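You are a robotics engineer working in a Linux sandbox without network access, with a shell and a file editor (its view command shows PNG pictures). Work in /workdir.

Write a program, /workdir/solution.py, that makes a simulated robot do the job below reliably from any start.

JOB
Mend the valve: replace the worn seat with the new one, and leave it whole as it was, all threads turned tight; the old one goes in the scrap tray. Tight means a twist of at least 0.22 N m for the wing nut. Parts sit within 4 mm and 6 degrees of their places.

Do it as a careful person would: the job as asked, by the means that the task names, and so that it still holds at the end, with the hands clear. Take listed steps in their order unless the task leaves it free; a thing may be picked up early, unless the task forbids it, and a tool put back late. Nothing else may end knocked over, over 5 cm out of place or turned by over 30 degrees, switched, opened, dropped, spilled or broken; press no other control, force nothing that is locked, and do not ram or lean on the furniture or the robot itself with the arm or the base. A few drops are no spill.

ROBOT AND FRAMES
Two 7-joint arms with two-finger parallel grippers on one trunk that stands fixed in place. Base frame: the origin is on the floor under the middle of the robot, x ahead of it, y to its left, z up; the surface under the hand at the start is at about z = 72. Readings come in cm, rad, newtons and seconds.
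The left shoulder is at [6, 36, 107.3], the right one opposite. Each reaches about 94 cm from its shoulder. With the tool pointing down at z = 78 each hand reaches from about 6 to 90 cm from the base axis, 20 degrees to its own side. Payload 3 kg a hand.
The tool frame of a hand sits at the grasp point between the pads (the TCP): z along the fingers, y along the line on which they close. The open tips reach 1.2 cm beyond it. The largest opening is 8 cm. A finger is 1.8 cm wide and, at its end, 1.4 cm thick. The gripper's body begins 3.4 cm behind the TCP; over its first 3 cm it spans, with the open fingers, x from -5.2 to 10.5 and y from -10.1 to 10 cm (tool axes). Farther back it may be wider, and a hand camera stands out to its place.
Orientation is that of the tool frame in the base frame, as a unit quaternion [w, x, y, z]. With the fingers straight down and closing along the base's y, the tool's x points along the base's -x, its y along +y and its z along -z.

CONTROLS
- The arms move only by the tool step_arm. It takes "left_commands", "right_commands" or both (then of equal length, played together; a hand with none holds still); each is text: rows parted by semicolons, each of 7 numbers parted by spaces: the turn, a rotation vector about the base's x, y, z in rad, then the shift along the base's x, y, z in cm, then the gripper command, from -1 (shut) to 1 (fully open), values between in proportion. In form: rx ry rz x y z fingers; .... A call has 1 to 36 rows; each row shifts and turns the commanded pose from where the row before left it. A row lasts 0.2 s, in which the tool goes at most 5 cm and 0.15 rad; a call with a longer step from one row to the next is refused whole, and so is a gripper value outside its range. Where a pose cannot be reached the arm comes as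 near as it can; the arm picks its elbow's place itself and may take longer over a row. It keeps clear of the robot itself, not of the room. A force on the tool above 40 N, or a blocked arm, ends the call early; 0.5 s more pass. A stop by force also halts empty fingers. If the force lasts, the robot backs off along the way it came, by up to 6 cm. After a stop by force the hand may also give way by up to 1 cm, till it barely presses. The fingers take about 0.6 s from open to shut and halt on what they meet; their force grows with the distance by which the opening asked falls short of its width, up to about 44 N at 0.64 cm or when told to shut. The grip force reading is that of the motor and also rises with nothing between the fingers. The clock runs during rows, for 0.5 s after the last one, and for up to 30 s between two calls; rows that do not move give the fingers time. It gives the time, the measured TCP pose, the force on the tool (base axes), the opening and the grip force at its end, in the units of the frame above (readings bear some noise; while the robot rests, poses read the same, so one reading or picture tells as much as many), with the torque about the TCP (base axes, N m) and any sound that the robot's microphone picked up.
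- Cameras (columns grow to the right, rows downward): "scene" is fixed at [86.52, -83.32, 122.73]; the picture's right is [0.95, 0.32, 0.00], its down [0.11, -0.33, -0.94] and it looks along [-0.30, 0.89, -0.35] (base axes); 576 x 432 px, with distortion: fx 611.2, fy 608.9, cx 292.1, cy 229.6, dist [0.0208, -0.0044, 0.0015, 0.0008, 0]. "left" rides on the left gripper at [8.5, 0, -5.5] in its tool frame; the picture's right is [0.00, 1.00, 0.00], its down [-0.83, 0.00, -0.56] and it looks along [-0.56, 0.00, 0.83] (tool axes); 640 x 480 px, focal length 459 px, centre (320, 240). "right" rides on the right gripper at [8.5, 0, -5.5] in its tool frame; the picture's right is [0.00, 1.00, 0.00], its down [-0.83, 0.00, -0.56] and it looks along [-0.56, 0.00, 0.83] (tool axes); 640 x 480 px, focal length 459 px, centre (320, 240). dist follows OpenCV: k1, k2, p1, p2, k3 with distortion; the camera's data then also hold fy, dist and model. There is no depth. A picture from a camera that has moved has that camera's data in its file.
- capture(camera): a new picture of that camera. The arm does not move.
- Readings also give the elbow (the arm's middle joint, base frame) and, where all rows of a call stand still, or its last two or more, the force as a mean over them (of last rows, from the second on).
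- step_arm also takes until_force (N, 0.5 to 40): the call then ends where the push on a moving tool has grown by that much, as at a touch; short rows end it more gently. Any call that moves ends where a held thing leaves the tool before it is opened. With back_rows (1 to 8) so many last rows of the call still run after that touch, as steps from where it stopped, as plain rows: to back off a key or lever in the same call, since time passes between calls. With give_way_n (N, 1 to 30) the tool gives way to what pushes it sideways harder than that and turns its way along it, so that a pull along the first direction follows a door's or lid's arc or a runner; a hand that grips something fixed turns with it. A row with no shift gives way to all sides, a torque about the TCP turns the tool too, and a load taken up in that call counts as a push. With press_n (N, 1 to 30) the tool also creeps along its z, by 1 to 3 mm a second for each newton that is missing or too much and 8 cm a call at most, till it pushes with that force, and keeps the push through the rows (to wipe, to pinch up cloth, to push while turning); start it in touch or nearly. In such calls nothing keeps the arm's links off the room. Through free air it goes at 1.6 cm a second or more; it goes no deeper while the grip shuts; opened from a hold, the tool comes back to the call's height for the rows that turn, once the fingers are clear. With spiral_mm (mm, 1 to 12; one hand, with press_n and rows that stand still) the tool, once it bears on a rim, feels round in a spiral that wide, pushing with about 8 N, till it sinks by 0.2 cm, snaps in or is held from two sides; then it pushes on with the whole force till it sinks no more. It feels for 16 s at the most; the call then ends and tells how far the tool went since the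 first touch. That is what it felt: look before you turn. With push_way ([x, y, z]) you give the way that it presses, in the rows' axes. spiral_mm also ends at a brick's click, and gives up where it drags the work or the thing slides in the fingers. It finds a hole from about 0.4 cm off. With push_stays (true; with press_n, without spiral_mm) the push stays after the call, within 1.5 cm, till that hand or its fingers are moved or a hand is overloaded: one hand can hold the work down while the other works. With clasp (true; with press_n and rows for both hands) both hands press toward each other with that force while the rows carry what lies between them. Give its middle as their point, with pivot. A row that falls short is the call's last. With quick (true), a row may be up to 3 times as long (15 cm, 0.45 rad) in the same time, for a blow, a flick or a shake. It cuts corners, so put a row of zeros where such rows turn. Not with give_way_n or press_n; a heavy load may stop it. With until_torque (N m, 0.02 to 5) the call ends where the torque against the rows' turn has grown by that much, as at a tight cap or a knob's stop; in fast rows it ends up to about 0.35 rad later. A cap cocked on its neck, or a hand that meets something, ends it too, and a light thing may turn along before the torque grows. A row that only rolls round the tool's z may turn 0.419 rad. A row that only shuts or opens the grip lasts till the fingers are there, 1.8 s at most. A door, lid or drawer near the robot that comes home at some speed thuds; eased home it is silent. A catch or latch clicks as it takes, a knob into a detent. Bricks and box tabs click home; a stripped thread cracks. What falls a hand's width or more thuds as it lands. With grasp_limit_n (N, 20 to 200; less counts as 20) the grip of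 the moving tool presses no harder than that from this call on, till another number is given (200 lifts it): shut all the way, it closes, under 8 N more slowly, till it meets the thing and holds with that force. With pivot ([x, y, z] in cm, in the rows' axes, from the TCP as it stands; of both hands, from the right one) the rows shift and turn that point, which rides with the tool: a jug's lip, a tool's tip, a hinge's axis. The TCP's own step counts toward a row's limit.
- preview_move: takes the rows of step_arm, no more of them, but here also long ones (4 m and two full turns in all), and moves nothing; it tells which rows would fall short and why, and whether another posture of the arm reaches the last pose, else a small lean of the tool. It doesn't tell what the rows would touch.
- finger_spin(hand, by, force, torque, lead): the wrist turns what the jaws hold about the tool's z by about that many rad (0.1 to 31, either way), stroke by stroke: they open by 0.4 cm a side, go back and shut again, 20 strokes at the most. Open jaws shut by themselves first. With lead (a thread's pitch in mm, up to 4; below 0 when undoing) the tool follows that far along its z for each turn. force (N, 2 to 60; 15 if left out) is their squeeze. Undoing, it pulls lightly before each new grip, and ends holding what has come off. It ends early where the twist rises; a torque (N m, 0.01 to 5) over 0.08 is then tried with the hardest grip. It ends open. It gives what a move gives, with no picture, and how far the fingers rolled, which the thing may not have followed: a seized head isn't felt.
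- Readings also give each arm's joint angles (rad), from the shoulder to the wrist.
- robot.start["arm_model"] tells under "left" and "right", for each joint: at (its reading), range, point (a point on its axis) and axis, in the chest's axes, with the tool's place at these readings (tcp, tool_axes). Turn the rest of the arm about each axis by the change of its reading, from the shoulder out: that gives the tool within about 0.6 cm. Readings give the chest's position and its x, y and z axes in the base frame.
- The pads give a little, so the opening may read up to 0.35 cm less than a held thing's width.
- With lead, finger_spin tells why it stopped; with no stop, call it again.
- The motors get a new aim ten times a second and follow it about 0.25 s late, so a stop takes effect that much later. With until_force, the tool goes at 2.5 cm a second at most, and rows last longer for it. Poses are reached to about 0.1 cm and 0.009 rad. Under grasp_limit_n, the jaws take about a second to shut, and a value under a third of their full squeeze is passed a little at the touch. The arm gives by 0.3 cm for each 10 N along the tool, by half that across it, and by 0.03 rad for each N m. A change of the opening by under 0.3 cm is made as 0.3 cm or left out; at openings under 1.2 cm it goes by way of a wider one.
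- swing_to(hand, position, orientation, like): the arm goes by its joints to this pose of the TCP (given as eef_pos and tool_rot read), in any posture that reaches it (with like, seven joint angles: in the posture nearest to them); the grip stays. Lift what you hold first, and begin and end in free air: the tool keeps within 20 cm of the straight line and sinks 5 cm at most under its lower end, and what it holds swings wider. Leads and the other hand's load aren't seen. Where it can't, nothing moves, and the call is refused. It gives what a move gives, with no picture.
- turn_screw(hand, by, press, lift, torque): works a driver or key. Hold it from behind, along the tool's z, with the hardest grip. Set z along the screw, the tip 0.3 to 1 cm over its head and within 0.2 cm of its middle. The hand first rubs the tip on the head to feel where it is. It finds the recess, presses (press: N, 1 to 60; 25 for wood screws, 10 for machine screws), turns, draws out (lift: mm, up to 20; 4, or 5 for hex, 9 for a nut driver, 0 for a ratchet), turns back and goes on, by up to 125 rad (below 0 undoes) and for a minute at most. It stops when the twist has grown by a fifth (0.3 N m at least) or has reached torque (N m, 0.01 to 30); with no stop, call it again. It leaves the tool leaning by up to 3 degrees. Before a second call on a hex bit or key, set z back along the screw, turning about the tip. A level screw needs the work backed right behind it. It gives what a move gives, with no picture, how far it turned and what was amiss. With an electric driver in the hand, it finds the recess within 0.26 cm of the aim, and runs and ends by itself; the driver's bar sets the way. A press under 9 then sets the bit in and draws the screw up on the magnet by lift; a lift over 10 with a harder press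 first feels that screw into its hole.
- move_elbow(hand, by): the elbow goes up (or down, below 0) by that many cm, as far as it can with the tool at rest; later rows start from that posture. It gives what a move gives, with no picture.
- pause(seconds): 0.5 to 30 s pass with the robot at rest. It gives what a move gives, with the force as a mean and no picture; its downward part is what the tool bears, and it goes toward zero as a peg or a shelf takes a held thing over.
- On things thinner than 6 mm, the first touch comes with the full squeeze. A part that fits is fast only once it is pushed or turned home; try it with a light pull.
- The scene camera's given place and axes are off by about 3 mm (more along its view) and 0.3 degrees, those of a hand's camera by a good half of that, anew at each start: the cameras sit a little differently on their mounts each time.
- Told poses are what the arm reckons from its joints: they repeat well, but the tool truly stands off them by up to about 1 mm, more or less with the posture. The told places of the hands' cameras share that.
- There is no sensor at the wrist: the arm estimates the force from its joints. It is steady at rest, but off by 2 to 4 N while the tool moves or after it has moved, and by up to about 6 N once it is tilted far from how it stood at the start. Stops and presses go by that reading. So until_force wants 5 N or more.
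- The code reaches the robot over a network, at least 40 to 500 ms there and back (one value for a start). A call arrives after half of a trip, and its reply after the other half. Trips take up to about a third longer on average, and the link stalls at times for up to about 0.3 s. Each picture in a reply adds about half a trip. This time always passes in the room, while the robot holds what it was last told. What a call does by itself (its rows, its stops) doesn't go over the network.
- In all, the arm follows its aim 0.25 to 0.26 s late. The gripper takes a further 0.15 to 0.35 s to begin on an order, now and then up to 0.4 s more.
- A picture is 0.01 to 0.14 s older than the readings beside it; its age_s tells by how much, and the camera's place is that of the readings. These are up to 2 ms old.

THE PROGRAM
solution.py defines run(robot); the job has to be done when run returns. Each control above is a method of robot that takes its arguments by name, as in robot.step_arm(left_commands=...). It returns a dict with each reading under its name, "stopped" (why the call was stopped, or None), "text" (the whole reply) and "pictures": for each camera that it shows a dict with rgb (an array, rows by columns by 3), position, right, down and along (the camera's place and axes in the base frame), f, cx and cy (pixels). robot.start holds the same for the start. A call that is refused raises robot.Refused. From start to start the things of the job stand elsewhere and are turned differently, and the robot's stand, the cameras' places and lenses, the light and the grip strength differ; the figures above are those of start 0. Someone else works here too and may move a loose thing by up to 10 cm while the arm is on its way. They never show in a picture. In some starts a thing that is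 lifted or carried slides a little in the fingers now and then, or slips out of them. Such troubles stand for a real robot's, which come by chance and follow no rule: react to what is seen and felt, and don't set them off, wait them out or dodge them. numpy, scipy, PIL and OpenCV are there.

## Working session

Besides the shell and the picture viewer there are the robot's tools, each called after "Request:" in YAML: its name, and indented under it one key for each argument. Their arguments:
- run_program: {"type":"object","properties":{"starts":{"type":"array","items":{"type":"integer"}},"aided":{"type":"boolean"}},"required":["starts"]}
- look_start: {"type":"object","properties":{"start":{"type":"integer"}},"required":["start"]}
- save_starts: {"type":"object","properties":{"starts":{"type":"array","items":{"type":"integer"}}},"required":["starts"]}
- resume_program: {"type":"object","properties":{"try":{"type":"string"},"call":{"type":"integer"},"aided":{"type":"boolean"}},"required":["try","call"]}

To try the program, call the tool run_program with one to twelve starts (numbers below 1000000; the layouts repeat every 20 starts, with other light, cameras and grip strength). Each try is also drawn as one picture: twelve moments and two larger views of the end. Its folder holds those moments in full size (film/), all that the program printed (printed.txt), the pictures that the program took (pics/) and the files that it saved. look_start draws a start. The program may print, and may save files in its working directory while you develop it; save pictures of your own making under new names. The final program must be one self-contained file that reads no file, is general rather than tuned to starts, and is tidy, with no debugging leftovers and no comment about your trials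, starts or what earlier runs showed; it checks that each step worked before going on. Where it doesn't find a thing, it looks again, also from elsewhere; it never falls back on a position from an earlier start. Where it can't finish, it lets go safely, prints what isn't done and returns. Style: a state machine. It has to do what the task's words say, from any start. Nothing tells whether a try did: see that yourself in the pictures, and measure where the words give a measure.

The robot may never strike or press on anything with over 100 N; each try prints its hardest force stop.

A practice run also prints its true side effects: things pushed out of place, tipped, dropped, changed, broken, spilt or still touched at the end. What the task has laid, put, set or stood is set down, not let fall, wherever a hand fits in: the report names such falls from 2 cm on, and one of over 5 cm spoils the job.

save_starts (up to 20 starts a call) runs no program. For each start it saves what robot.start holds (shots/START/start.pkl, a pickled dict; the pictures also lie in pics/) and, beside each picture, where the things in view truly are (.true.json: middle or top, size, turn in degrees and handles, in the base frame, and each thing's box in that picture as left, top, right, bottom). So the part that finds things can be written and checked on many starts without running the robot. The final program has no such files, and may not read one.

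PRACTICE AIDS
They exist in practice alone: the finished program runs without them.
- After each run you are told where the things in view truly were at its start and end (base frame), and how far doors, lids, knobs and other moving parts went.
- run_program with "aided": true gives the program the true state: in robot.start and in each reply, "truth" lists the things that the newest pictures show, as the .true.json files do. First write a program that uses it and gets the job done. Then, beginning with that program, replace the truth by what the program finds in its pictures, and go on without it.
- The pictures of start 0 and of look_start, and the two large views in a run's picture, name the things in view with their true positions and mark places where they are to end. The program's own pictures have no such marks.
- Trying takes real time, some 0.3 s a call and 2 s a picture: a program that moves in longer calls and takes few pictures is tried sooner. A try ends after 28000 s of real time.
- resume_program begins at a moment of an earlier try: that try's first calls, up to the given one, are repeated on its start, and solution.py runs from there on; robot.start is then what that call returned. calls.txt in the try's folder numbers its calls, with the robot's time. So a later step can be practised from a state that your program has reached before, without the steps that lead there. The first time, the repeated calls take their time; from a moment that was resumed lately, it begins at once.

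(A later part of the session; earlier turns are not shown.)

```bash
cd /workdir && cat src/30_vision.py src/40_hand.py
```

```text
# ------------------------------------------------------------------------------------ vision

CAMERA_DOUBT = vec(0.2, 0.2, 0.3, 0.004, 0.004, 0.004)
ON_BENCH = vec(0.4, 0.4, 0.05, 0.0, 0.0, 0.15)


def sample(image, px):
    """Image values at pixel positions of any array shape."""
    flat = np.asarray(px, np.float32).reshape(-1, 2)
    padded = np.zeros((len(flat) // 1000 + 1, 1000, 2), np.float32)
    padded.reshape(-1, 2)[:len(flat)] = flat
    values = cv2.remap(image, padded, None, cv2.INTER_LINEAR, borderMode=cv2.BORDER_REPLICATE)
    return values.reshape((-1,) + image.shape[2:])[:len(flat)].reshape(px.shape[:-1] + image.shape[2:])


def paint_maps(image):
    """How much each pixel looks like each paint, once the picture's colour cast is taken out."""
    image = image + 6
    some = image[::6, ::6].reshape(-1, 3)
    pale = some.min(1) / some.max(1)
    white = np.median(unit(some[pale >= np.median(pale)]), 0)
    hue, strength, _ = cv2.split(cv2.cvtColor((image / white).astype(np.float32), cv2.COLOR_RGB2HSV))
    maps = [np.clip((0.55 - strength) / 0.2, 0, 1)]
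    for middle, span, least in ((38, 19, 0.35), (358, 18, 0.2), (215, 28, 0.3)):
        maps.append(np.clip((strength - least) / 0.15, 0, 1) * (np.abs(wrap(hue - middle, 360)) < span))
    return np.dstack(maps).astype(np.float32)


class Shot:
    """One picture with its camera. A hand camera's told place is corrected by the hand's calibration."""

    def __init__(self, picture, hand=None):
        self.told = Pose(picture["position"], Rotation.from_matrix(
            np.column_stack([picture["right"], picture["down"], picture["along"]])).as_matrix())
        self.focal = vec(picture["f"], picture.get("fy", picture["f"]))
        self.centre = vec(picture["cx"], picture["cy"]) - 0.5
        self.dist = picture.get("dist")
        self.hand = hand
        self.fingers = [(finger_shape(hand.width), hand.pose)] if hand else []
        self.image = cv2.GaussianBlur(np.asarray(picture["rgb"], np.float32), (0, 0), 0.8)
        self.size = vec(*self.image.shape[1::-1])
        self.paints = paint_maps(self.image)
        self.gain = 1 / (cv2.GaussianBlur(self.image.mean(2), (0, 0), 4) + 0.3 * self.image.mean())
        gx, gy = (cv2.Sobel(self.image, cv2.CV_32F, *d) / 8 * self.gain[..., None] for d in ((1, 0), (0, 1)))
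        self.tensor = np.dstack([(gx * gx - gy * gy).mean(2), (2 * gx * gy).mean(2), (gx * gx + gy * gy).mean(2)])
        self.faint = max(0.012, 3.0 * math.sqrt(np.quantile(self.tensor[::4, ::4, 2], 0.35)))

    @property
    def camera(self):
        return self.told * self.hand.calibration if self.hand else self.told

    def project(self, points):
        q = self.camera.back(points)
        xy = q[..., :2] / np.maximum(q[..., 2:], 1e-3)
        if self.dist is not None:
            r2 = np.minimum(np.sum(xy ** 2, -1, keepdims=True), 2.0)
            xy = xy * (1 + self.dist[0] * r2 + self.dist[1] * r2 ** 2)
        return np.clip(self.centre + self.focal * xy, -1e4, 1e4)

    def on_plane(self, px, z):
        """Where the rays of these pixels meet the level z."""
        camera = self.camera
        xy = (np.asarray(px, float) - self.centre) / self.focal
        ray = np.concatenate([xy, np.ones(xy.shape[:-1] + (1,))], -1) @ camera.R.T
        return camera.p + ray * ((z - camera.p[2]) / np.minimum(ray[..., 2:], -1e-3))

    def inside(self, px, margin=4):
        return np.all((px > margin) & (px < self.size - 1 - margin), -1)

    def sees(self, points, others=()):
        """Which points lie in the picture with neither the fingers nor the other (shape, pose) pairs in front."""
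        shown = self.inside(self.project(points))
        eye = self.camera.p
        for shape, pose in list(others) + self.fingers:
            if shown.any():
                shown[shown] = ~shape.hides(pose.back(points[shown]), pose.back(eye))
        return shown

    def outline(self, shape, pose, others=()):
        """The edge points in view, their pixels, their normals there, and the share of the outline that they are."""
        points, tangents = shape.outline(pose.back(self.camera.p))
        points, tangents = pose(points), tangents @ pose.R.T
        shown = self.sees(points, others)
        points, px = points[shown], self.project(points[shown])
        normals = unit(self.project(points + 0.01 * tangents[shown]) - px)[:, ::-1] * (1, -1)
        return points, px, normals, shown.sum() / max(len(shown), 1)

    def skin(self, shape, pose, others=()):
        """Some skin points in view whose paint is known, and that paint."""
        chosen = np.flatnonzero(shape.paints != ANY)
        chosen = chosen[::len(chosen) // 200 + 1]
        points = pose(shape.skin[chosen])
        shown = self.sees(points, [(shape, pose)] + list(others))
        return points[shown], shape.paints[chosen[shown]]

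    def agreement(self, px, normals, tensor=None):
        """0 to 1 for each pixel: how clearly an edge with that normal runs there."""
        t = sample(self.tensor if tensor is None else tensor, px)
        nx, ny = normals[..., 0], normals[..., 1]
        match = np.clip((t[..., 0] * (nx * nx - ny * ny) + t[..., 1] * 2 * nx * ny) / (t[..., 2] + 1e-9), 0, 1)
        return match * match * match * t[..., 2] / (t[..., 2] + self.faint ** 2)

    def likeness(self, points, paints):
        """0 to 1: how well the colours at these points agree with the paint that agrees least."""
        seen = sample(self.paints, self.project(points))
        shares = [seen[..., paints == p, p].mean(-1) for p in np.unique(paints) if np.sum(paints == p) > 3]
        return np.clip(np.min(shares, 0) / 0.55, 0.1, 1) if shares else np.ones(points.shape[:-2])

    def nearest_edges(self, px, normals, reach):
        """Offset along each normal to the likeliest edge within reach, and a weight for it."""
        steps = np.arange(-reach - 1, reach + 1.01, 0.5)
        line = px[:, None] + steps[:, None] * normals[:, None]
        beside = (normals[:, ::-1] * (1.2, -1.2))[:, None]
        profile = sum(sample(self.image, line + k * beside) for k in (-1, 0, 1)) / 3
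        slope = np.sqrt(np.mean((profile[:, 2:] - profile[:, :-2]) ** 2, -1)) * sample(self.gain, px)[:, None]
        before, here, after = slope[:, :-2], slope[:, 1:-1], slope[:, 2:]
        steps = steps[2:-2]
        merit = np.sqrt(here) * np.exp(-0.9 * (steps / reach) ** 2) * ((here >= before) & (here > after))
        best = np.arange(len(px)), merit.argmax(1)
        before, here, after = before[best], here[best], after[best]
        offset = steps[best[1]] + 0.25 * np.clip((after - before) / np.maximum(2 * here - before - after, 1e-9), -1, 1)
        return offset, (merit[best] > 0) * here ** 2 / (here ** 2 + (2 * self.faint) ** 2)


class Fit:
    """A pose, and how well the pictures bear it out (0 to 1)."""

    def __init__(self, pose=None, score=0.0):
        self.pose, self.score = pose, score


def best_of(fits):
    return max(fits, key=lambda fit: fit.score, default=Fit())


def judge(shots, shape, pose, others=()):
    total = count = in_view = 0.0
    for shot in shots:
        _, px, normals, share = shot.outline(shape, pose, others)
        marks = np.max([shot.agreement(px + k * normals, normals) for k in (-0.7, 0, 0.7)], 0)
        total += marks.sum() * shot.likeness(*shot.skin(shape, pose, others))
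        count += len(px)
        in_view += share
    return Fit(pose, total / (count + 5) * min(1.0, in_view / 0.4))


def refine(shots, shape, pose, spread, others=(), axes=np.eye(3), about=None, reaches=(5, 3, 2, 2), hand=None):
    """Fit the pose of a shape to the edges in the shots.

    spread is the doubt in shift and turn along the given axes. With a hand, the mounting
    error of its camera is fitted along with the pose.
    """
    about = pose.back(pose.p if about is None else about)
    spread = np.maximum(np.concatenate([spread, CAMERA_DOUBT * (hand is not None)]), 1e-6)
    total = np.zeros(12)
    if hand:
        total[6:] = np.concatenate([hand.calibration.p, rotvec(hand.calibration.R)])
    for reach in reaches:
        centre = pose(about)
        rows, offsets, weights = [], [], []
        for shot in shots:
            points, px, normals, _ = shot.outline(shape, pose, others)
            offset, weight = shot.nearest_edges(px, normals, reach)
            camera = shot.camera
            q = camera.back(points)
            n = normals * shot.focal / q[:, 2:]
            local = np.column_stack([n, -np.sum(n * q[:, :2], 1) / q[:, 2]])
            pull = local @ camera.R.T
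            rows.append(np.hstack([pull @ axes, np.cross(points - centre, pull) @ axes, -local, -np.cross(q, local)]))
            offsets.append(offset)
            weights.append(weight)
        rows, offsets, weights = np.vstack(rows), np.concatenate(offsets), np.concatenate(weights)
        step = np.zeros(12)
        for scale in (reach / 2, reach / 3, reach / 4, reach / 4):
            w = 0.15 * weights / (1 + ((offsets - rows @ step) / scale) ** 2)
            step = np.linalg.solve(rows.T @ (rows * w[:, None]) + np.diag(spread ** -2),
                                   rows.T @ (w * offsets) - total / spread ** 2)
        total += step
        pose = pose.turned(axes @ step[3:6], centre).shifted(axes @ step[:3])
        if hand:
            hand.calibration = hand.calibration * Pose(step[6:9], turn(step[9:]))
    return judge(shots, shape, pose, others)


def grid(a, b, step):
    """Shifts that fill the parallelogram from -a - b to a + b."""
    spans = [np.linspace(-1, 1, 2 * round(np.linalg.norm(v) / step) + 1) for v in (a, b)]
    return (spans[0][:, None, None] * a + spans[1][None, :, None] * b).reshape(-1, 3)


def sweep(shot, shape, poses, a, b, step, others=(), keep=3):
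    """The few best of these poses, each tried at all shifts in the parallelogram of a and b."""
    shifts = grid(a, b, step)
    blur = 0.45 * step * shot.focal[0] / np.linalg.norm(poses[0].p - shot.camera.p)
    tensor = cv2.GaussianBlur(shot.tensor, (0, 0), min(blur, 6.0))
    fits = []
    for pose in poses:
        points, _, normals, share = shot.outline(shape, pose, others)
        if share < 0.15:
            continue
        every = len(points) // 120 + 1
        px = shot.project(points[::every] + shifts[:, None])
        marks = (shot.agreement(px, normals[::every], tensor) * shot.inside(px, 1)).mean(1) * min(1.0, share / 0.4)
        top = np.argsort(-marks)[:60]
        skin, paints = shot.skin(shape, pose, others)
        marks = marks[top] * shot.likeness(skin + shifts[top, None], paints)
        for _ in range(2):
            best = marks.argmax()
            fits.append(Fit(pose.shifted(shifts[top[best]]), marks[best]))
            marks[np.linalg.norm(shifts[top] - shifts[top[best]], axis=1) < 2 * step] = 0
    return [fit.pose for fit in sorted(fits, key=lambda fit: -fit.score)[:keep]]


def turns_of(shape, pose, step):
    """The pose turned about the vertical, in steps that move the shape's rim by about twice so much."""
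    count = max(1, round(shape.period * shape.radius / (2 * step)))
    return [pose.turned(UP * k * shape.period / count, pose.p) for k in range(count)]


def clues(shot, shape, near, within, others, most):
    """Places on the level of near where the picture shows the shape's paint or, if it is grey, any edges."""
    mask = shot.tensor[..., 2] > (2 * shot.faint) ** 2 if shape.cue == GREY else shot.paints[..., shape.cue] > 0.5
    px = np.argwhere(mask[::2, ::2])[:, ::-1] * 2
    px = px[shot.sees(shot.on_plane(px, near[2]), others)]
    points = shot.on_plane(px, near[2] + shape.skin[shape.paints == shape.cue, 2].mean())
    points = points[np.hypot(*(points - near)[:, :2].T) < within]
    for _ in range(most):
        if len(points) < 12:
            return
        some = points[::len(points) // 300 + 1]
        close = np.linalg.norm(some[:, None] - some, axis=2) < 1.3 * shape.radius
        middle = some[close[close.sum(1).argmax()]].mean(0)
        yield vec(*middle[:2], near[2])
        points = points[np.linalg.norm(points - middle, axis=1) > 1.2 * shape.radius]


def search(shots, shape, near, within, others=(), enough=0.55):
    """The best fit of a shape that stands on the level of near, no farther from it than within."""
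    step = 0.15 + 0.035 * shape.radius
    span = 1.0 + 0.6 * shape.radius
    best = Fit()
    for shot in shots:
        for place in clues(shot, shape, near, within, others, 10 if shape.cue == GREY else 4):
            poses = sweep(shot, shape, turns_of(shape, Pose(place), step), vec(span, 0, 0), vec(0, span, 0), step, others)
            best = best_of([best] + [refine([shot], shape, pose, ON_BENCH, others) for pose in poses])
            if best.score > enough:
                return best
    return best


def search_leaflet(shots, shape, near, others):
    """The best fit of the leaflet, whose foot is one of the long straight edges on the bench."""
    feet = []
    for shot in shots:
        lines = cv2.createLineSegmentDetector().detect(shot.image.mean(2).astype(np.uint8))[0]
        for px in [] if lines is None else lines.reshape(-1, 2, 2):
            a, b = shot.on_plane(px, near[2])
            if apart(a, b) > 5 and apart(*px) > 50 and apart((a + b) / 2, near) < 42:
                feet.append((apart(*px), shot, a, b))
    fits = []
    for _, shot, a, b in sorted(feet, key=lambda foot: -foot[0])[:40]:
        along = unit(b - a) * np.sign(np.cross(b - a, a - near)[2])
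        if abs(np.cross(along, a - near)[2]) > 5:
            poses = [Pose.upright((a + b) / 2 + k * along, bearing(along)) for k in (-16, -8, 0, 8, 16)]
            for pose in sweep(shot, shape, poses, 4 * along, 0.4 * np.cross(UP, along), 0.4, others, keep=1):
                fits.append(refine([shot], shape, pose, ON_BENCH, others, reaches=(5, 3)))
    fits.sort(key=lambda fit: -fit.score)
    return best_of(refine(shots, shape, fit.pose, ON_BENCH, others) for fit in fits[:6])


# --------------------------------------------------------------------------------------- hands

TIP = 1.19
HAND_BLOCKS = np.array([
    ((-2.5, -10.2, -6.0), (2.5, 10.2, -3.4)), ((-3.2, -10.4, -10.5), (3.2, 10.4, -6.0)),
    ((-5.3, -2.2, -8.1), (-3.0, 2.2, -4.1)), ((7.0, -1.4, -8.3), (10.8, 1.4, -4.6)),
    ((2.0, -0.7, -10.0), (8.0, 0.7, -6.2)), ((-4.6, -9.0, -16.0), (4.6, 9.0, -10.0)),
    ((-5.0, -5.0, -29.0), (5.0, 5.0, -15.0))])
EYE, GAZE = vec(8.5, 0, -5.5), vec(-0.487, 0, 0.873)


class Trouble(Exception):
    """A step did not work out as it should."""


class Lost(Trouble):
    """The part is no longer between the fingers."""


def attitude(heading, pitch=0.0):
    """Fingers down and the camera looking toward heading; pitch tips the fingers that way too."""
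    return turn(UP * heading) @ turn((0, -pitch, 0)) @ np.diag([-1.0, 1.0, -1.0])


def heading_of(tool):
    return bearing(-tool.R[:, 0])


def viewpoint(target, distance, heading, pitch=0.0):
    """The tool pose that has the target in the middle of the picture above the fingers."""
    R = attitude(heading, pitch)
    return Pose(target - R @ (EYE + distance * GAZE), R)


def gap_to_blocks(points, blocks):
    outside = np.maximum(np.maximum(blocks[:, 0] - points[:, None], points[:, None] - blocks[:, 1]), 0)
    return math.sqrt(np.min(np.einsum("pbk,pbk->pb", outside, outside), initial=100.0))


class Hand:
    """One arm. pose is where the tool is, aim where it has been sent, and hold the held part's pose in the tool."""

    def __init__(self, robot, side):
        self.robot, self.side = robot, side
        self.mirror = 1 if side == "right" else -1
        model = robot.start["arm_model"][side]
        joints = np.array(model["point"])
        self.shoulder = vec(*robot.start["chest position"]) + joints[1] @ np.array(robot.start["chest axes"])
        self.span = np.linalg.norm(joints[3] - joints[1]) + np.linalg.norm(joints[5] - joints[3])
        reach = vec(*model["tcp"]) - joints[5]
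        self.length = abs(reach @ model["axis"][6])
        self.offset = math.sqrt(reach @ reach - self.length ** 2)
        self.roll_middle, self.roll_play = np.mean(model["range"][6]), np.ptp(model["range"][6]) / 2
        self.calibration = Pose()
        self.part = self.hold = None
        self._read(robot.start)
        self.aim, self.opening = self.pose, self.width

    def _read(self, reply):
        def reading(name):
            return np.array(reply[f"{self.side}_{name}"], float)

        self.pose = Pose(reading("eef_pos"), Rotation.from_quat(np.roll(reading("tool_rot"), -1)).as_matrix())
        self.width, self.force, self.twist = float(reading("grip_width")), reading("ft_force"), reading("moment")[2]
        if self.part:
            self.part.pose = self.pose * self.hold

    def look(self):
        return Shot(self.robot.capture(camera=self.side)["pictures"][self.side], self)

    def wrist(self, tool):
        """The wrist's middle for this tool pose, with x pointing from the tool's axis back to the arm."""
        along = tool.R[:, 2]
        top = tool.p - self.length * along
        across = unit(np.cross(along, self.shoulder - top))
        inward = np.cross(across, along)
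        return Pose(top + self.offset * inward, np.column_stack([inward, across, along]))

    def roll(self, tool):
        """How far the last joint is from the middle of its range; it grows with the heading."""
        x, y, _ = self.wrist(tool).R[:, 0] @ tool.R
        return wrap(math.atan2(y, x) + self.mirror * self.roll_middle)

    def spare_reach(self, tool):
        return self.span - np.linalg.norm(self.wrist(tool).p - self.shoulder)

    def reaches(self, tool):
        return (self.spare_reach(tool) > 0.4 and abs(self.roll(tool)) < self.roll_play - 0.3
                and apart(tool.p, self.shoulder) > 28)

    def clearance(self, tool, opening, cloud, level_z):
        """The least room between the hand at this pose and the points or the bench. Its very tips are left out."""
        fingers = np.array([((-1.1, opening / 2, z0), (1.1, opening / 2 + thick, z1))
                            for z0, z1, thick in ((0, 0.6, 1.9), (-1, 0, 2.4), (-3.4, -1, 2.8))])
        cloud = cloud[(cloud[:, 2] > tool.p[2] - 5) & (np.linalg.norm(cloud - tool((0, 0, -10)), axis=1) < 28)]
        local, wrist = tool.back(cloud), self.wrist(tool).back(cloud)
        near = local[np.linalg.norm(local[:, :2], axis=1) < 15]
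        sinks = np.minimum(HAND_BLOCKS[:, 0] * tool.R[2], HAND_BLOCKS[:, 1] * tool.R[2]).sum(1)
        return min(gap_to_blocks(near, HAND_BLOCKS),
                   gap_to_blocks(np.column_stack([near[:, 0], np.abs(near[:, 1]), near[:, 2]]), fingers),
                   np.maximum(np.hypot(wrist[:, 0], wrist[:, 2]) - 5.3, np.abs(wrist[:, 1]) - 10).min(initial=10.0),
                   tool.p[2] + sinks.min() - level_z)

    def route(self, start, goal, stride=3.0, swing=0.14):
        """Poses, one for each row, from start to goal; the tool turns the way that the wrist can go."""
        spin = self.roll(goal) - self.roll(start) + wrap(bearing(goal.p - self.shoulder) - bearing(start.p - self.shoulder))
        spin += wrap(heading_of(goal) - heading_of(start) - spin)
        lean = rotvec(turn(-UP * spin) @ goal.R @ start.R.T)
        rows = math.ceil(max(np.linalg.norm(goal.p - start.p) / stride, (abs(spin) + np.linalg.norm(lean)) / swing, 1))
        return [Pose(start.p + t * (goal.p - start.p), turn(UP * spin * t) @ turn(lean * t) @ start.R)
                for t in np.arange(1, rows + 1) / rows]

    def play(self, path, openings=None, **until):
        """Lead the tool through the poses. Returns why it was stopped on the way, if it was."""
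        openings = openings or [self.opening] * len(path)
        stopped = None
        for first in range(0, len(path), 36):
            poses = [self.aim] + path[first:first + 36]
            rows = [(*rotvec(b.R @ a.R.T), *(b.p - a.p), opening / 4 - 1)
                    for a, b, opening in zip(poses, poses[1:], openings[first:])]
            text = "; ".join(" ".join(f"{value:.5f}" for value in row) for row in rows)
            reply = self.robot.step_arm(**{f"{self.side}_commands": text}, **until)
            self._read(reply)
            self.aim, self.opening, stopped = poses[-1], openings[first + len(rows) - 1], reply["stopped"]
            if stopped:
                self.aim = self._nearest_on(poses)
                break
        if self.part and self.width < self.part.width - 0.6:
            raise Lost(f"the {self.part.name} slipped out of the fingers")
        return stopped

    def _nearest_on(self, poses):
        """Where a stopped move leaves the aim: on its way, as far along as the tool got."""
        def step(a, b):
            return np.concatenate([b.p - a.p, 10 * rotvec(b.R @ a.R.T)])

        options = []
        for a, b in zip(poses, poses[1:]):
            way, got = step(a, b), step(a, self.pose)
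            part = way * np.clip(way @ got / (way @ way + 1e-9), 0, 1)
            options.append((np.linalg.norm(got - part), Pose(a.p + part[:3], turn(part[3:] / 10) @ a.R)))
        miss, aim = min(options, key=lambda option: option[0])
        return aim if miss < 0.5 else self.pose

    def follow(self, path, opening=None):
        """Go along a path through free air, and make sure that the tool got to its end."""
        stopped = self.play(path, None if opening is None else [opening] * len(path))
        if stopped or np.linalg.norm(self.pose.p - self.aim.p) > 1.0:
            self.aim = self.aim if stopped else self.pose
            raise Trouble(f"the {self.side} hand did not get through ({stopped or 'out of reach'})")

    def move(self, goal, stride=3.0):
        self.follow(self.route(self.aim, goal, stride))

    def settle(self, goal):
        """Move to a pose close by, and take out what error is left."""
        self.move(goal, 2.0)
        for _ in range(2):
            if apart(self.pose.p, goal.p) > 0.09 or np.linalg.norm(rotvec(self.pose.R @ goal.R.T)) > 0.015:
                self.aim = Pose(self.aim.p + 0.8 * (self.pose.p - self.aim.p), self.pose.R)
                self.move(goal)

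    def feel(self, by, force=6.0, gently=0.0):
        """Shift up or down by so much, the last stretch gently. True if something stopped the tool."""
        goal = self.aim.shifted(UP * by)
        slow = goal.shifted(UP * min(gently, abs(by)) * -np.sign(by))
        path = self.route(self.aim, slow, 0.4) + (self.route(slow, goal, 0.12) if gently else [])
        return bool(self.play(path, until_force=force))

    def grip(self, opening):
        self.play([self.aim] * 2, [opening] * 2)
```

```bash
cd /workdir && cat src/50_bench.py dev/trace.py
```

```text
# --------------------------------------------------------------------------------------- bench

CELL, CELLS = 0.5, 161
HEADINGS = np.arange(36) * PI / 18


class Bench:
    """What is known of the valve and of all that stands around it, and where a hand has room."""

    def __init__(self):
        self.valve = Thing("valve", body_shape())
        self.tray = Thing("scrap tray", tray_shape())
        self.leaflet = Thing("leaflet", leaflet_shape())
        self.worn = Part("worn seat", seat_shape(GREY), (0, 0, 4.5), 1.42, 4.1)
        self.new = Part("new seat", seat_shape(BLUE), (0, 0, 4.5), 1.42, 4.1)
        self.new.place = "bench"
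        self.cover = Part("cover", cover_shape(), (0, 0, 10.3), 3.5, 3.5, across=PI / 2)
        self.nuts = [Nut("first wing nut", -1), Nut("second wing nut", 1)]
        self.stack = [Part("poppet", poppet_shape(), (0, 0, 5.3), 4.6, 1.15),
                      Part("barrel", barrel_shape(), (0, 0, 4.5), 3.8, 5.5),
                      Part("stem guide", guide_shape(), (0, 0, 9.0), 1.87, 5.5), self.cover] + self.nuts
        self.parts = [self.worn, self.new] + self.stack
        self.whole = body_shape()
        for part in self.stack[1:4]:
            self.whole.stack(part.shape, part.home.p[2])
        self.cells = self.bare = None

    @property
    def level(self):
        return self.valve.pose.p[2]

    def things(self, *but):
        return [thing for thing in [self.valve, self.tray, self.leaflet] + self.parts if thing.pose and thing not in but]

    def bodies(self, *but):
        return [(thing.shape, thing.pose) for thing in self.things(*but)]

    def cloud(self, *but):
        return np.vstack([pose(shape.skin) for shape, pose in self.bodies(*but)] + [np.zeros((0, 3))])

    def home(self, part):
        return self.valve.pose * part.home

    def place_valve(self, pose):
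        """Take the valve, still whole, to stand there, and all else to stand on the same level."""
        for thing in self.things():
            thing.pose = thing.pose.shifted(UP * (pose.p[2] - self.level))
        self.valve.pose = pose
        for part in self.parts:
            if part.place == "valve":
                part.pose = Pose(self.home(part).p, part.pose.R if part.pose and part in self.nuts else pose.R)

    def in_tray(self, point):
        return bool(self.tray.pose and np.all(np.abs(self.tray.pose.back(point)[:2]) < (4.7, 5.7)))

    def map_bare(self, shots):
        """Mark the cells that show as plain bench, with no edge between them and the valve."""
        steps = (np.arange(CELLS) - CELLS // 2) * CELL
        self.cells = self.valve.pose(np.dstack([*np.meshgrid(steps, steps, indexing="ij"), np.zeros((CELLS, CELLS))]))
        plain, marked = np.zeros((2, CELLS, CELLS), bool)
        for shot in shots:
            seen = shot.sees(self.cells.reshape(-1, 3), self.bodies()).reshape(CELLS, CELLS)
            seen = ndimage.binary_erosion(seen, iterations=2)
            px = shot.project(self.cells)
            shade = cv2.medianBlur(np.log(sample(cv2.GaussianBlur(shot.image, (0, 0), 2), px) + 12), 3)
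            slope = np.sqrt(sum(cv2.Sobel(shade, cv2.CV_32F, *d) ** 2 for d in ((1, 0), (0, 1))).mean(2)) / 8
            even = (slope < 0.03) & (sample(shot.paints, px)[..., GREY] > 0.5)
            plain |= seen & even
            marked |= seen & ~even
        labels, _ = ndimage.label(ndimage.binary_erosion(plain & ~marked, iterations=2))
        beside = labels[np.linalg.norm(self.cells - self.valve.pose.p, axis=2) < 13]
        self.bare = ndimage.binary_dilation(np.isin(labels, beside[beside > 0]), iterations=2)

    def cell_of(self, points):
        index = np.rint(self.valve.pose.back(points)[..., :2] / CELL).astype(int) + CELLS // 2
        return tuple(np.moveaxis(index.clip(0, CELLS - 1), -1, 0))

    def spots(self, part):
        """Poses on the bare bench with room for the part, the handiest first."""
        clear = np.ones_like(self.bare)
        clear[self.cell_of(self.cloud(part))] = False
        edge = ndimage.distance_transform_edt(self.bare) * CELL
        room = np.minimum(edge + 1.5, ndimage.distance_transform_edt(clear) * CELL)
        places = self.cells[::3, ::3][room[::3, ::3] > 4]
        cost = 0.1 * np.linalg.norm(places - self.valve.pose.p, axis=1) + 0.3 * np.maximum(8 - edge[self.cell_of(places)], 0)
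        if part.shape.height > 4:
            for thing in (self.new, self.tray):
                if thing.pose and thing is not part:
                    cost += 0.4 * np.maximum(14 - np.linalg.norm(places - thing.pose.p, axis=1), 0)
        found = []
        for yaw in self.valve.pose.yaw + np.arange(6) * PI / 6 if part is self.cover else [part.pose.yaw]:
            least = room[self.cell_of(places[:, None] + Pose.upright((0, 0, 0), yaw)(part.shape.skin[::7]))].min(1)
            found += [(c + 0.6 * max(5.5 - r, 0), p, yaw) for c, r, p in zip(cost, least, places) if r > 2.5]
        return [Pose.upright(p, yaw) for _, p, yaw in sorted(found, key=lambda spot: spot[0])]

    def strain(self, hand, tool, opening, cloud):
        """How awkward it is for the hand to come down to this pose; infinite if it cannot."""
        room = 2.5
        for rise in (0, 2, 5, 9):
            raised = tool.shifted(UP * rise)
            if room < 0.3 or not hand.reaches(raised):
                return math.inf
            room = min(room, hand.clearance(raised, opening, cloud, self.level))
        return (1.5 * (2.5 - room) + 0.4 * abs(hand.roll(tool) - hand.roll(hand.aim))
                + 0.5 * max(2.5 - hand.spare_reach(tool), 0) + max(abs(hand.roll(tool)) - 2.0, 0))

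    def grasps(self, hand, part, pitch):
        """Tool poses that take the part with this pitch, each with its strain, the easiest first."""
        cloud = self.cloud(part)
        point = part.pose((0, 0, part.grip)) + UP * max(TIP * math.cos(pitch) + abs(math.sin(pitch)) - TIP, 0)
        headings = HEADINGS if part.across is None else part.pose.yaw + part.across + vec(0, PI)
        tools = [Pose(point, attitude(heading, pitch)) for heading in headings]
        return feasible((self.strain(hand, tool, part.opening, cloud), tool) for tool in tools)

    def placings(self, hand, part, hold, target, period):
        """Poses of the part that match the target up to turns by period, each with its strain, the easiest first."""
        cloud = self.cloud(part)
        spins = np.arange(0, 2 * PI - 0.01, period) if period else HEADINGS
        poses = [target.turned(UP * spin, target.p) for spin in spins]
        return feasible((self.strain(hand, pose * hold.inverse(), part.opening, cloud) + 2.0 * bool(period and spin), pose)
                        for pose, spin in zip(poses, spins))

    def room_along(self, hand, path, opening):
        """The least room that the hand and its load have along the path."""
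        cloud = self.cloud(hand.part)
        room = math.inf
        for tool in path:
            room = min(room, hand.clearance(tool, opening, cloud, self.level) - 0.6)
            if hand.part:
                skin, pose = hand.part.shape.skin, tool * hand.hold
                room = min(room, gap_to_blocks(pose.back(cloud), np.array([(skin.min(0), skin.max(0))])),
                           pose(skin)[:, 2].min() - self.level - 2.0)
            if room < 1.2:
                break
        return room

    def travel(self, hand, goal, opening=None):
        """Bring the hand to the goal: straight if the way is free, else over the top of things."""
        start, widest = hand.aim, max(hand.opening, opening or 0, hand.width)
        path = hand.route(start, goal)
        if self.room_along(hand, [start] + path, widest) < 1.2:
            for z in max(start.p[2], goal.p[2]) + np.arange(0, 36, 1.5):
                up, over = (pose.shifted(UP * (z - pose.p[2])) for pose in (start, goal))
                across = [up] + hand.route(up, over) + [over]
                if self.room_along(hand, across, widest) >= 1.2:
                    break
            path = hand.route(start, up) + across + hand.route(over, goal)
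        hand.follow(path, opening)


def feasible(options):
    return sorted((option for option in options if option[0] < math.inf), key=lambda option: option[0])


# ===== development tracing (not part of the final program)
import time, traceback, pickle, os
_T = dict(n=0, clock=0.0, calls=0, log=[], truth=None, job=None)
def _r(v, d=2): return np.round(np.asarray(v, float), d).tolist()
def _save(shot, bodies, tag, others=()):
    _T['n'] += 1
    px = np.vstack([shot.outline(s, p, others)[1] for s, p in bodies] + [np.zeros((0, 2))])
    im = np.ascontiguousarray(shot.image.astype(np.uint8)[:, :, ::-1])
    for p in px: cv2.circle(im, tuple((p * 16).astype(int)), 14, (0, 255, 0), -1, cv2.LINE_AA, 4)
    cv2.putText(im, tag, (4, 40), 0, 0.6, (0, 0, 0), 3); cv2.putText(im, tag, (4, 40), 0, 0.6, (0, 255, 255), 1)
    cv2.imwrite('ov%03d_c%d.jpg' % (_T['n'], _T['calls']), im)
class _Proxy:
    def __init__(s, robot): s._r = robot; s.start = robot.start; s.Refused = robot.Refused
    def __getattr__(s, name):
        f = getattr(s._r, name)
        def call(**kw):
            _T['calls'] += 1
            r = f(**kw)
            _T['clock'] = r.get('clock', _T['clock'])
            if r.get('truth'): _T['truth'] = r['truth']
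            _T['log'].append((name, kw, {k: v for k, v in r.items() if k != 'pictures'}))
            extra = [l for l in r['text'].split('\n') if not l.startswith(('left_', 'right_', 'chest', 'clock', 'right joints', 'left joints')) and 'changed by as much' not in l]
            if extra and name != 'capture': print('      !', _T['calls'], extra)
            return r
        return call
_play = Hand.play
def _tplay(s, path, openings=None, **u):
    try:
        st = _play(s, path, openings, **u)
    finally:
        print('      c%d t%.0f %s n%d %s p%s err%s roll%.2f w%.2f F%s M%.2f' % (_T['calls'], _T['clock'], s.side[0], len(path), u or '', _r(s.pose.p), _r(s.pose.p - s.aim.p), s.roll(s.pose), s.width, _r(s.force, 0), s.twist), end='')
        print(' STOP' if _T['log'][-1][2]['stopped'] else '')
    return st
Hand.play = _tplay
def _tp(p): return '%s yaw%.0f tilt%.1f' % (_r(p.p), math.degrees(p.yaw), math.degrees(p.tilt)) if p else None
def _truth(name):
    key = {'worn seat': 'worn', 'new seat': 'new seat', 'cover': 'cover', 'stem guide': 'guide', 'scrap tray': 'scrap tray'}.get(name, 'nut' if 'nut' in name else name)
    return [(t['centre'], t['yaw'], t['tilt']) for t in _T['truth'] or [] if key in t['name'] and 'centre' in t] or ''
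_sight = Job.sight
def _tsight(s, thing, shot, *a, **k):
    f = _sight(s, thing, shot, *a, **k)
    print('    sight c%d %s %.2f %s d%s' % (_T['calls'], thing.name, f.score, _tp(f.pose), _r(f.pose.p - thing.pose.p)), _truth(thing.name))
    _save(shot, [(thing.shape, f.pose)], 'sight %s %.2f' % (thing.name, f.score), s.bench.bodies(thing)); return f
Job.sight = _tsight
_hold = Job.check_hold
def _thold(s, shot):
    h = s.hand.hold; r = _hold(s, shot); n = s.hand.hold; f = judge([shot], s.part.shape, s.part.pose, s.bench.bodies(s.part))
    print('    hold c%d %s %.2f %s d%s rot%s' % (_T['calls'], s.part.name, f.score, _r(n.p), _r(n.p - h.p), _r(np.degrees(rotvec(n.R @ h.R.T)), 1)), _truth(s.part.name))
    _save(shot, [(s.part.shape, s.part.pose)], 'hold %s %.2f' % (s.part.name, f.score)); return r
Job.check_hold = _thold
_search = search
def search(shots, shape, *a, **k):
    seen = []
    def it():
        for x in shots: seen.append(x); yield x
    f = _search(it(), shape, *a, **k)
    print('    search c%d %d shots %.2f %s' % (_T['calls'], len(seen), f.score, _tp(f.pose)))
    if f.pose and seen: _save(seen[-1], [(shape, f.pose)], 'search %.2f' % f.score)
    return f
_cal = Job.calibrate
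def _tcal(s, *a):
    r = _cal(s, *a); c = s.hands[0].calibration
    print('    calibrate %.2f %s cal %s %s' % (r, _tp(s.bench.valve.pose), _r(c.p), _r(rotvec(c.R), 4))); return r
Job.calibrate = _tcal
_bare = Bench.map_bare
def _tbare(s, shots):
    _bare(s, shots); print('    leaflet', _tp(s.leaflet.pose))
    ims = [sample(x.image, x.project(s.cells))[:, :, ::-1] for x in shots] + [np.dstack([s.bare * 255] * 3)] * 2
    cv2.imwrite('bare.jpg', cv2.resize(np.hstack(ims[:5]).astype(np.uint8), None, fx=2, fy=2))
Bench.map_bare = _tbare
def _trun(s):
    state = s.find_valve
    while state:
        print('== c%d t%.0f %s %s %s' % (_T['calls'], _T['clock'], state.__name__, s.part.name if s.part else '', s.goal or ''), flush=True)
        if state.__name__ == 'choose':
            r = s.robot; s.robot = None
            for h in s.hands: h.robot = None
            keep = getattr(s, 'close_shots', None); s.close_shots = None
            try: _T.setdefault('states', {})[_T['calls']] = _dump(s)
            finally:
                s.robot = r; s.close_shots = keep
                for h in s.hands: h.robot = r
        if state.__name__ in STOP_AT: return
        try: state = state()
        except (Trouble, s.robot.Refused) as trouble: state = s.take_stock(trouble)
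def _dump(s):
    P = lambda p: (p.p.tolist(), p.R.tolist()) if p else None
    b = s.bench
    return dict(things={t.name: dict(pose=P(t.pose), **{k: getattr(t, k) for k in ('place', 'travel', 'twist') if hasattr(t, k)}) for t in [b.valve, b.tray, b.leaflet] + b.parts},
                hands=[(h.side, P(h.calibration), P(h.aim), h.opening) for h in s.hands], hand=s.hand.side, felt=s.felt_height, bare=np.packbits(b.bare).tolist(), cells=b.cells[[0, 0, -1], [0, -1, 0]].tolist())
STOP_AT = ()
def run(robot):
    t = time.process_time()
    job = Job(_Proxy(robot))
    try:
        if RESUME: _resume(job)
        _trun(job)
    except Exception: traceback.print_exc(); print(traceback.format_exc())
    print('cpu %.0f s, clock %.0f, calls %d, troubles %d' % (time.process_time() - t, _T['clock'], _T['calls'], job.troubles))
    pickle.dump(dict(log=_T['log'], states=_T.get('states'), start={k: v for k, v in robot.start.items() if k != 'pictures'}), open('log.pkl', 'wb'))
RESUME = None
def _resume(s):
    P = lambda p: Pose(p[0], np.array(p[1])) if p else None
    b = s.bench; d = RESUME
    for t in [b.valve, b.tray, b.leaflet] + b.parts:
        for k, v in d['things'][t.name].items(): setattr(t, k, P(v) if k == 'pose' else v)
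    by = {h.side: h for h in s.hands}; s.hands = [by[x[0]] for x in d['hands']]
    for h, x in zip(s.hands, d['hands']): h.calibration, h.aim, h.opening = P(x[1]), P(x[2]), x[3]
    s.hand = by[d['hand']]; s.felt_height = True
    b.bare = np.unpackbits(np.array(d['bare'], np.uint8))[:CELLS * CELLS].reshape(CELLS, CELLS).astype(bool)
    o, a, c = np.array(d['cells']); t = np.linspace(0, 1, CELLS); b.cells = o + t[:, None, None] * (c - o) + t[None, :, None] * (a - o)
    s.find_valve = s.choose
```

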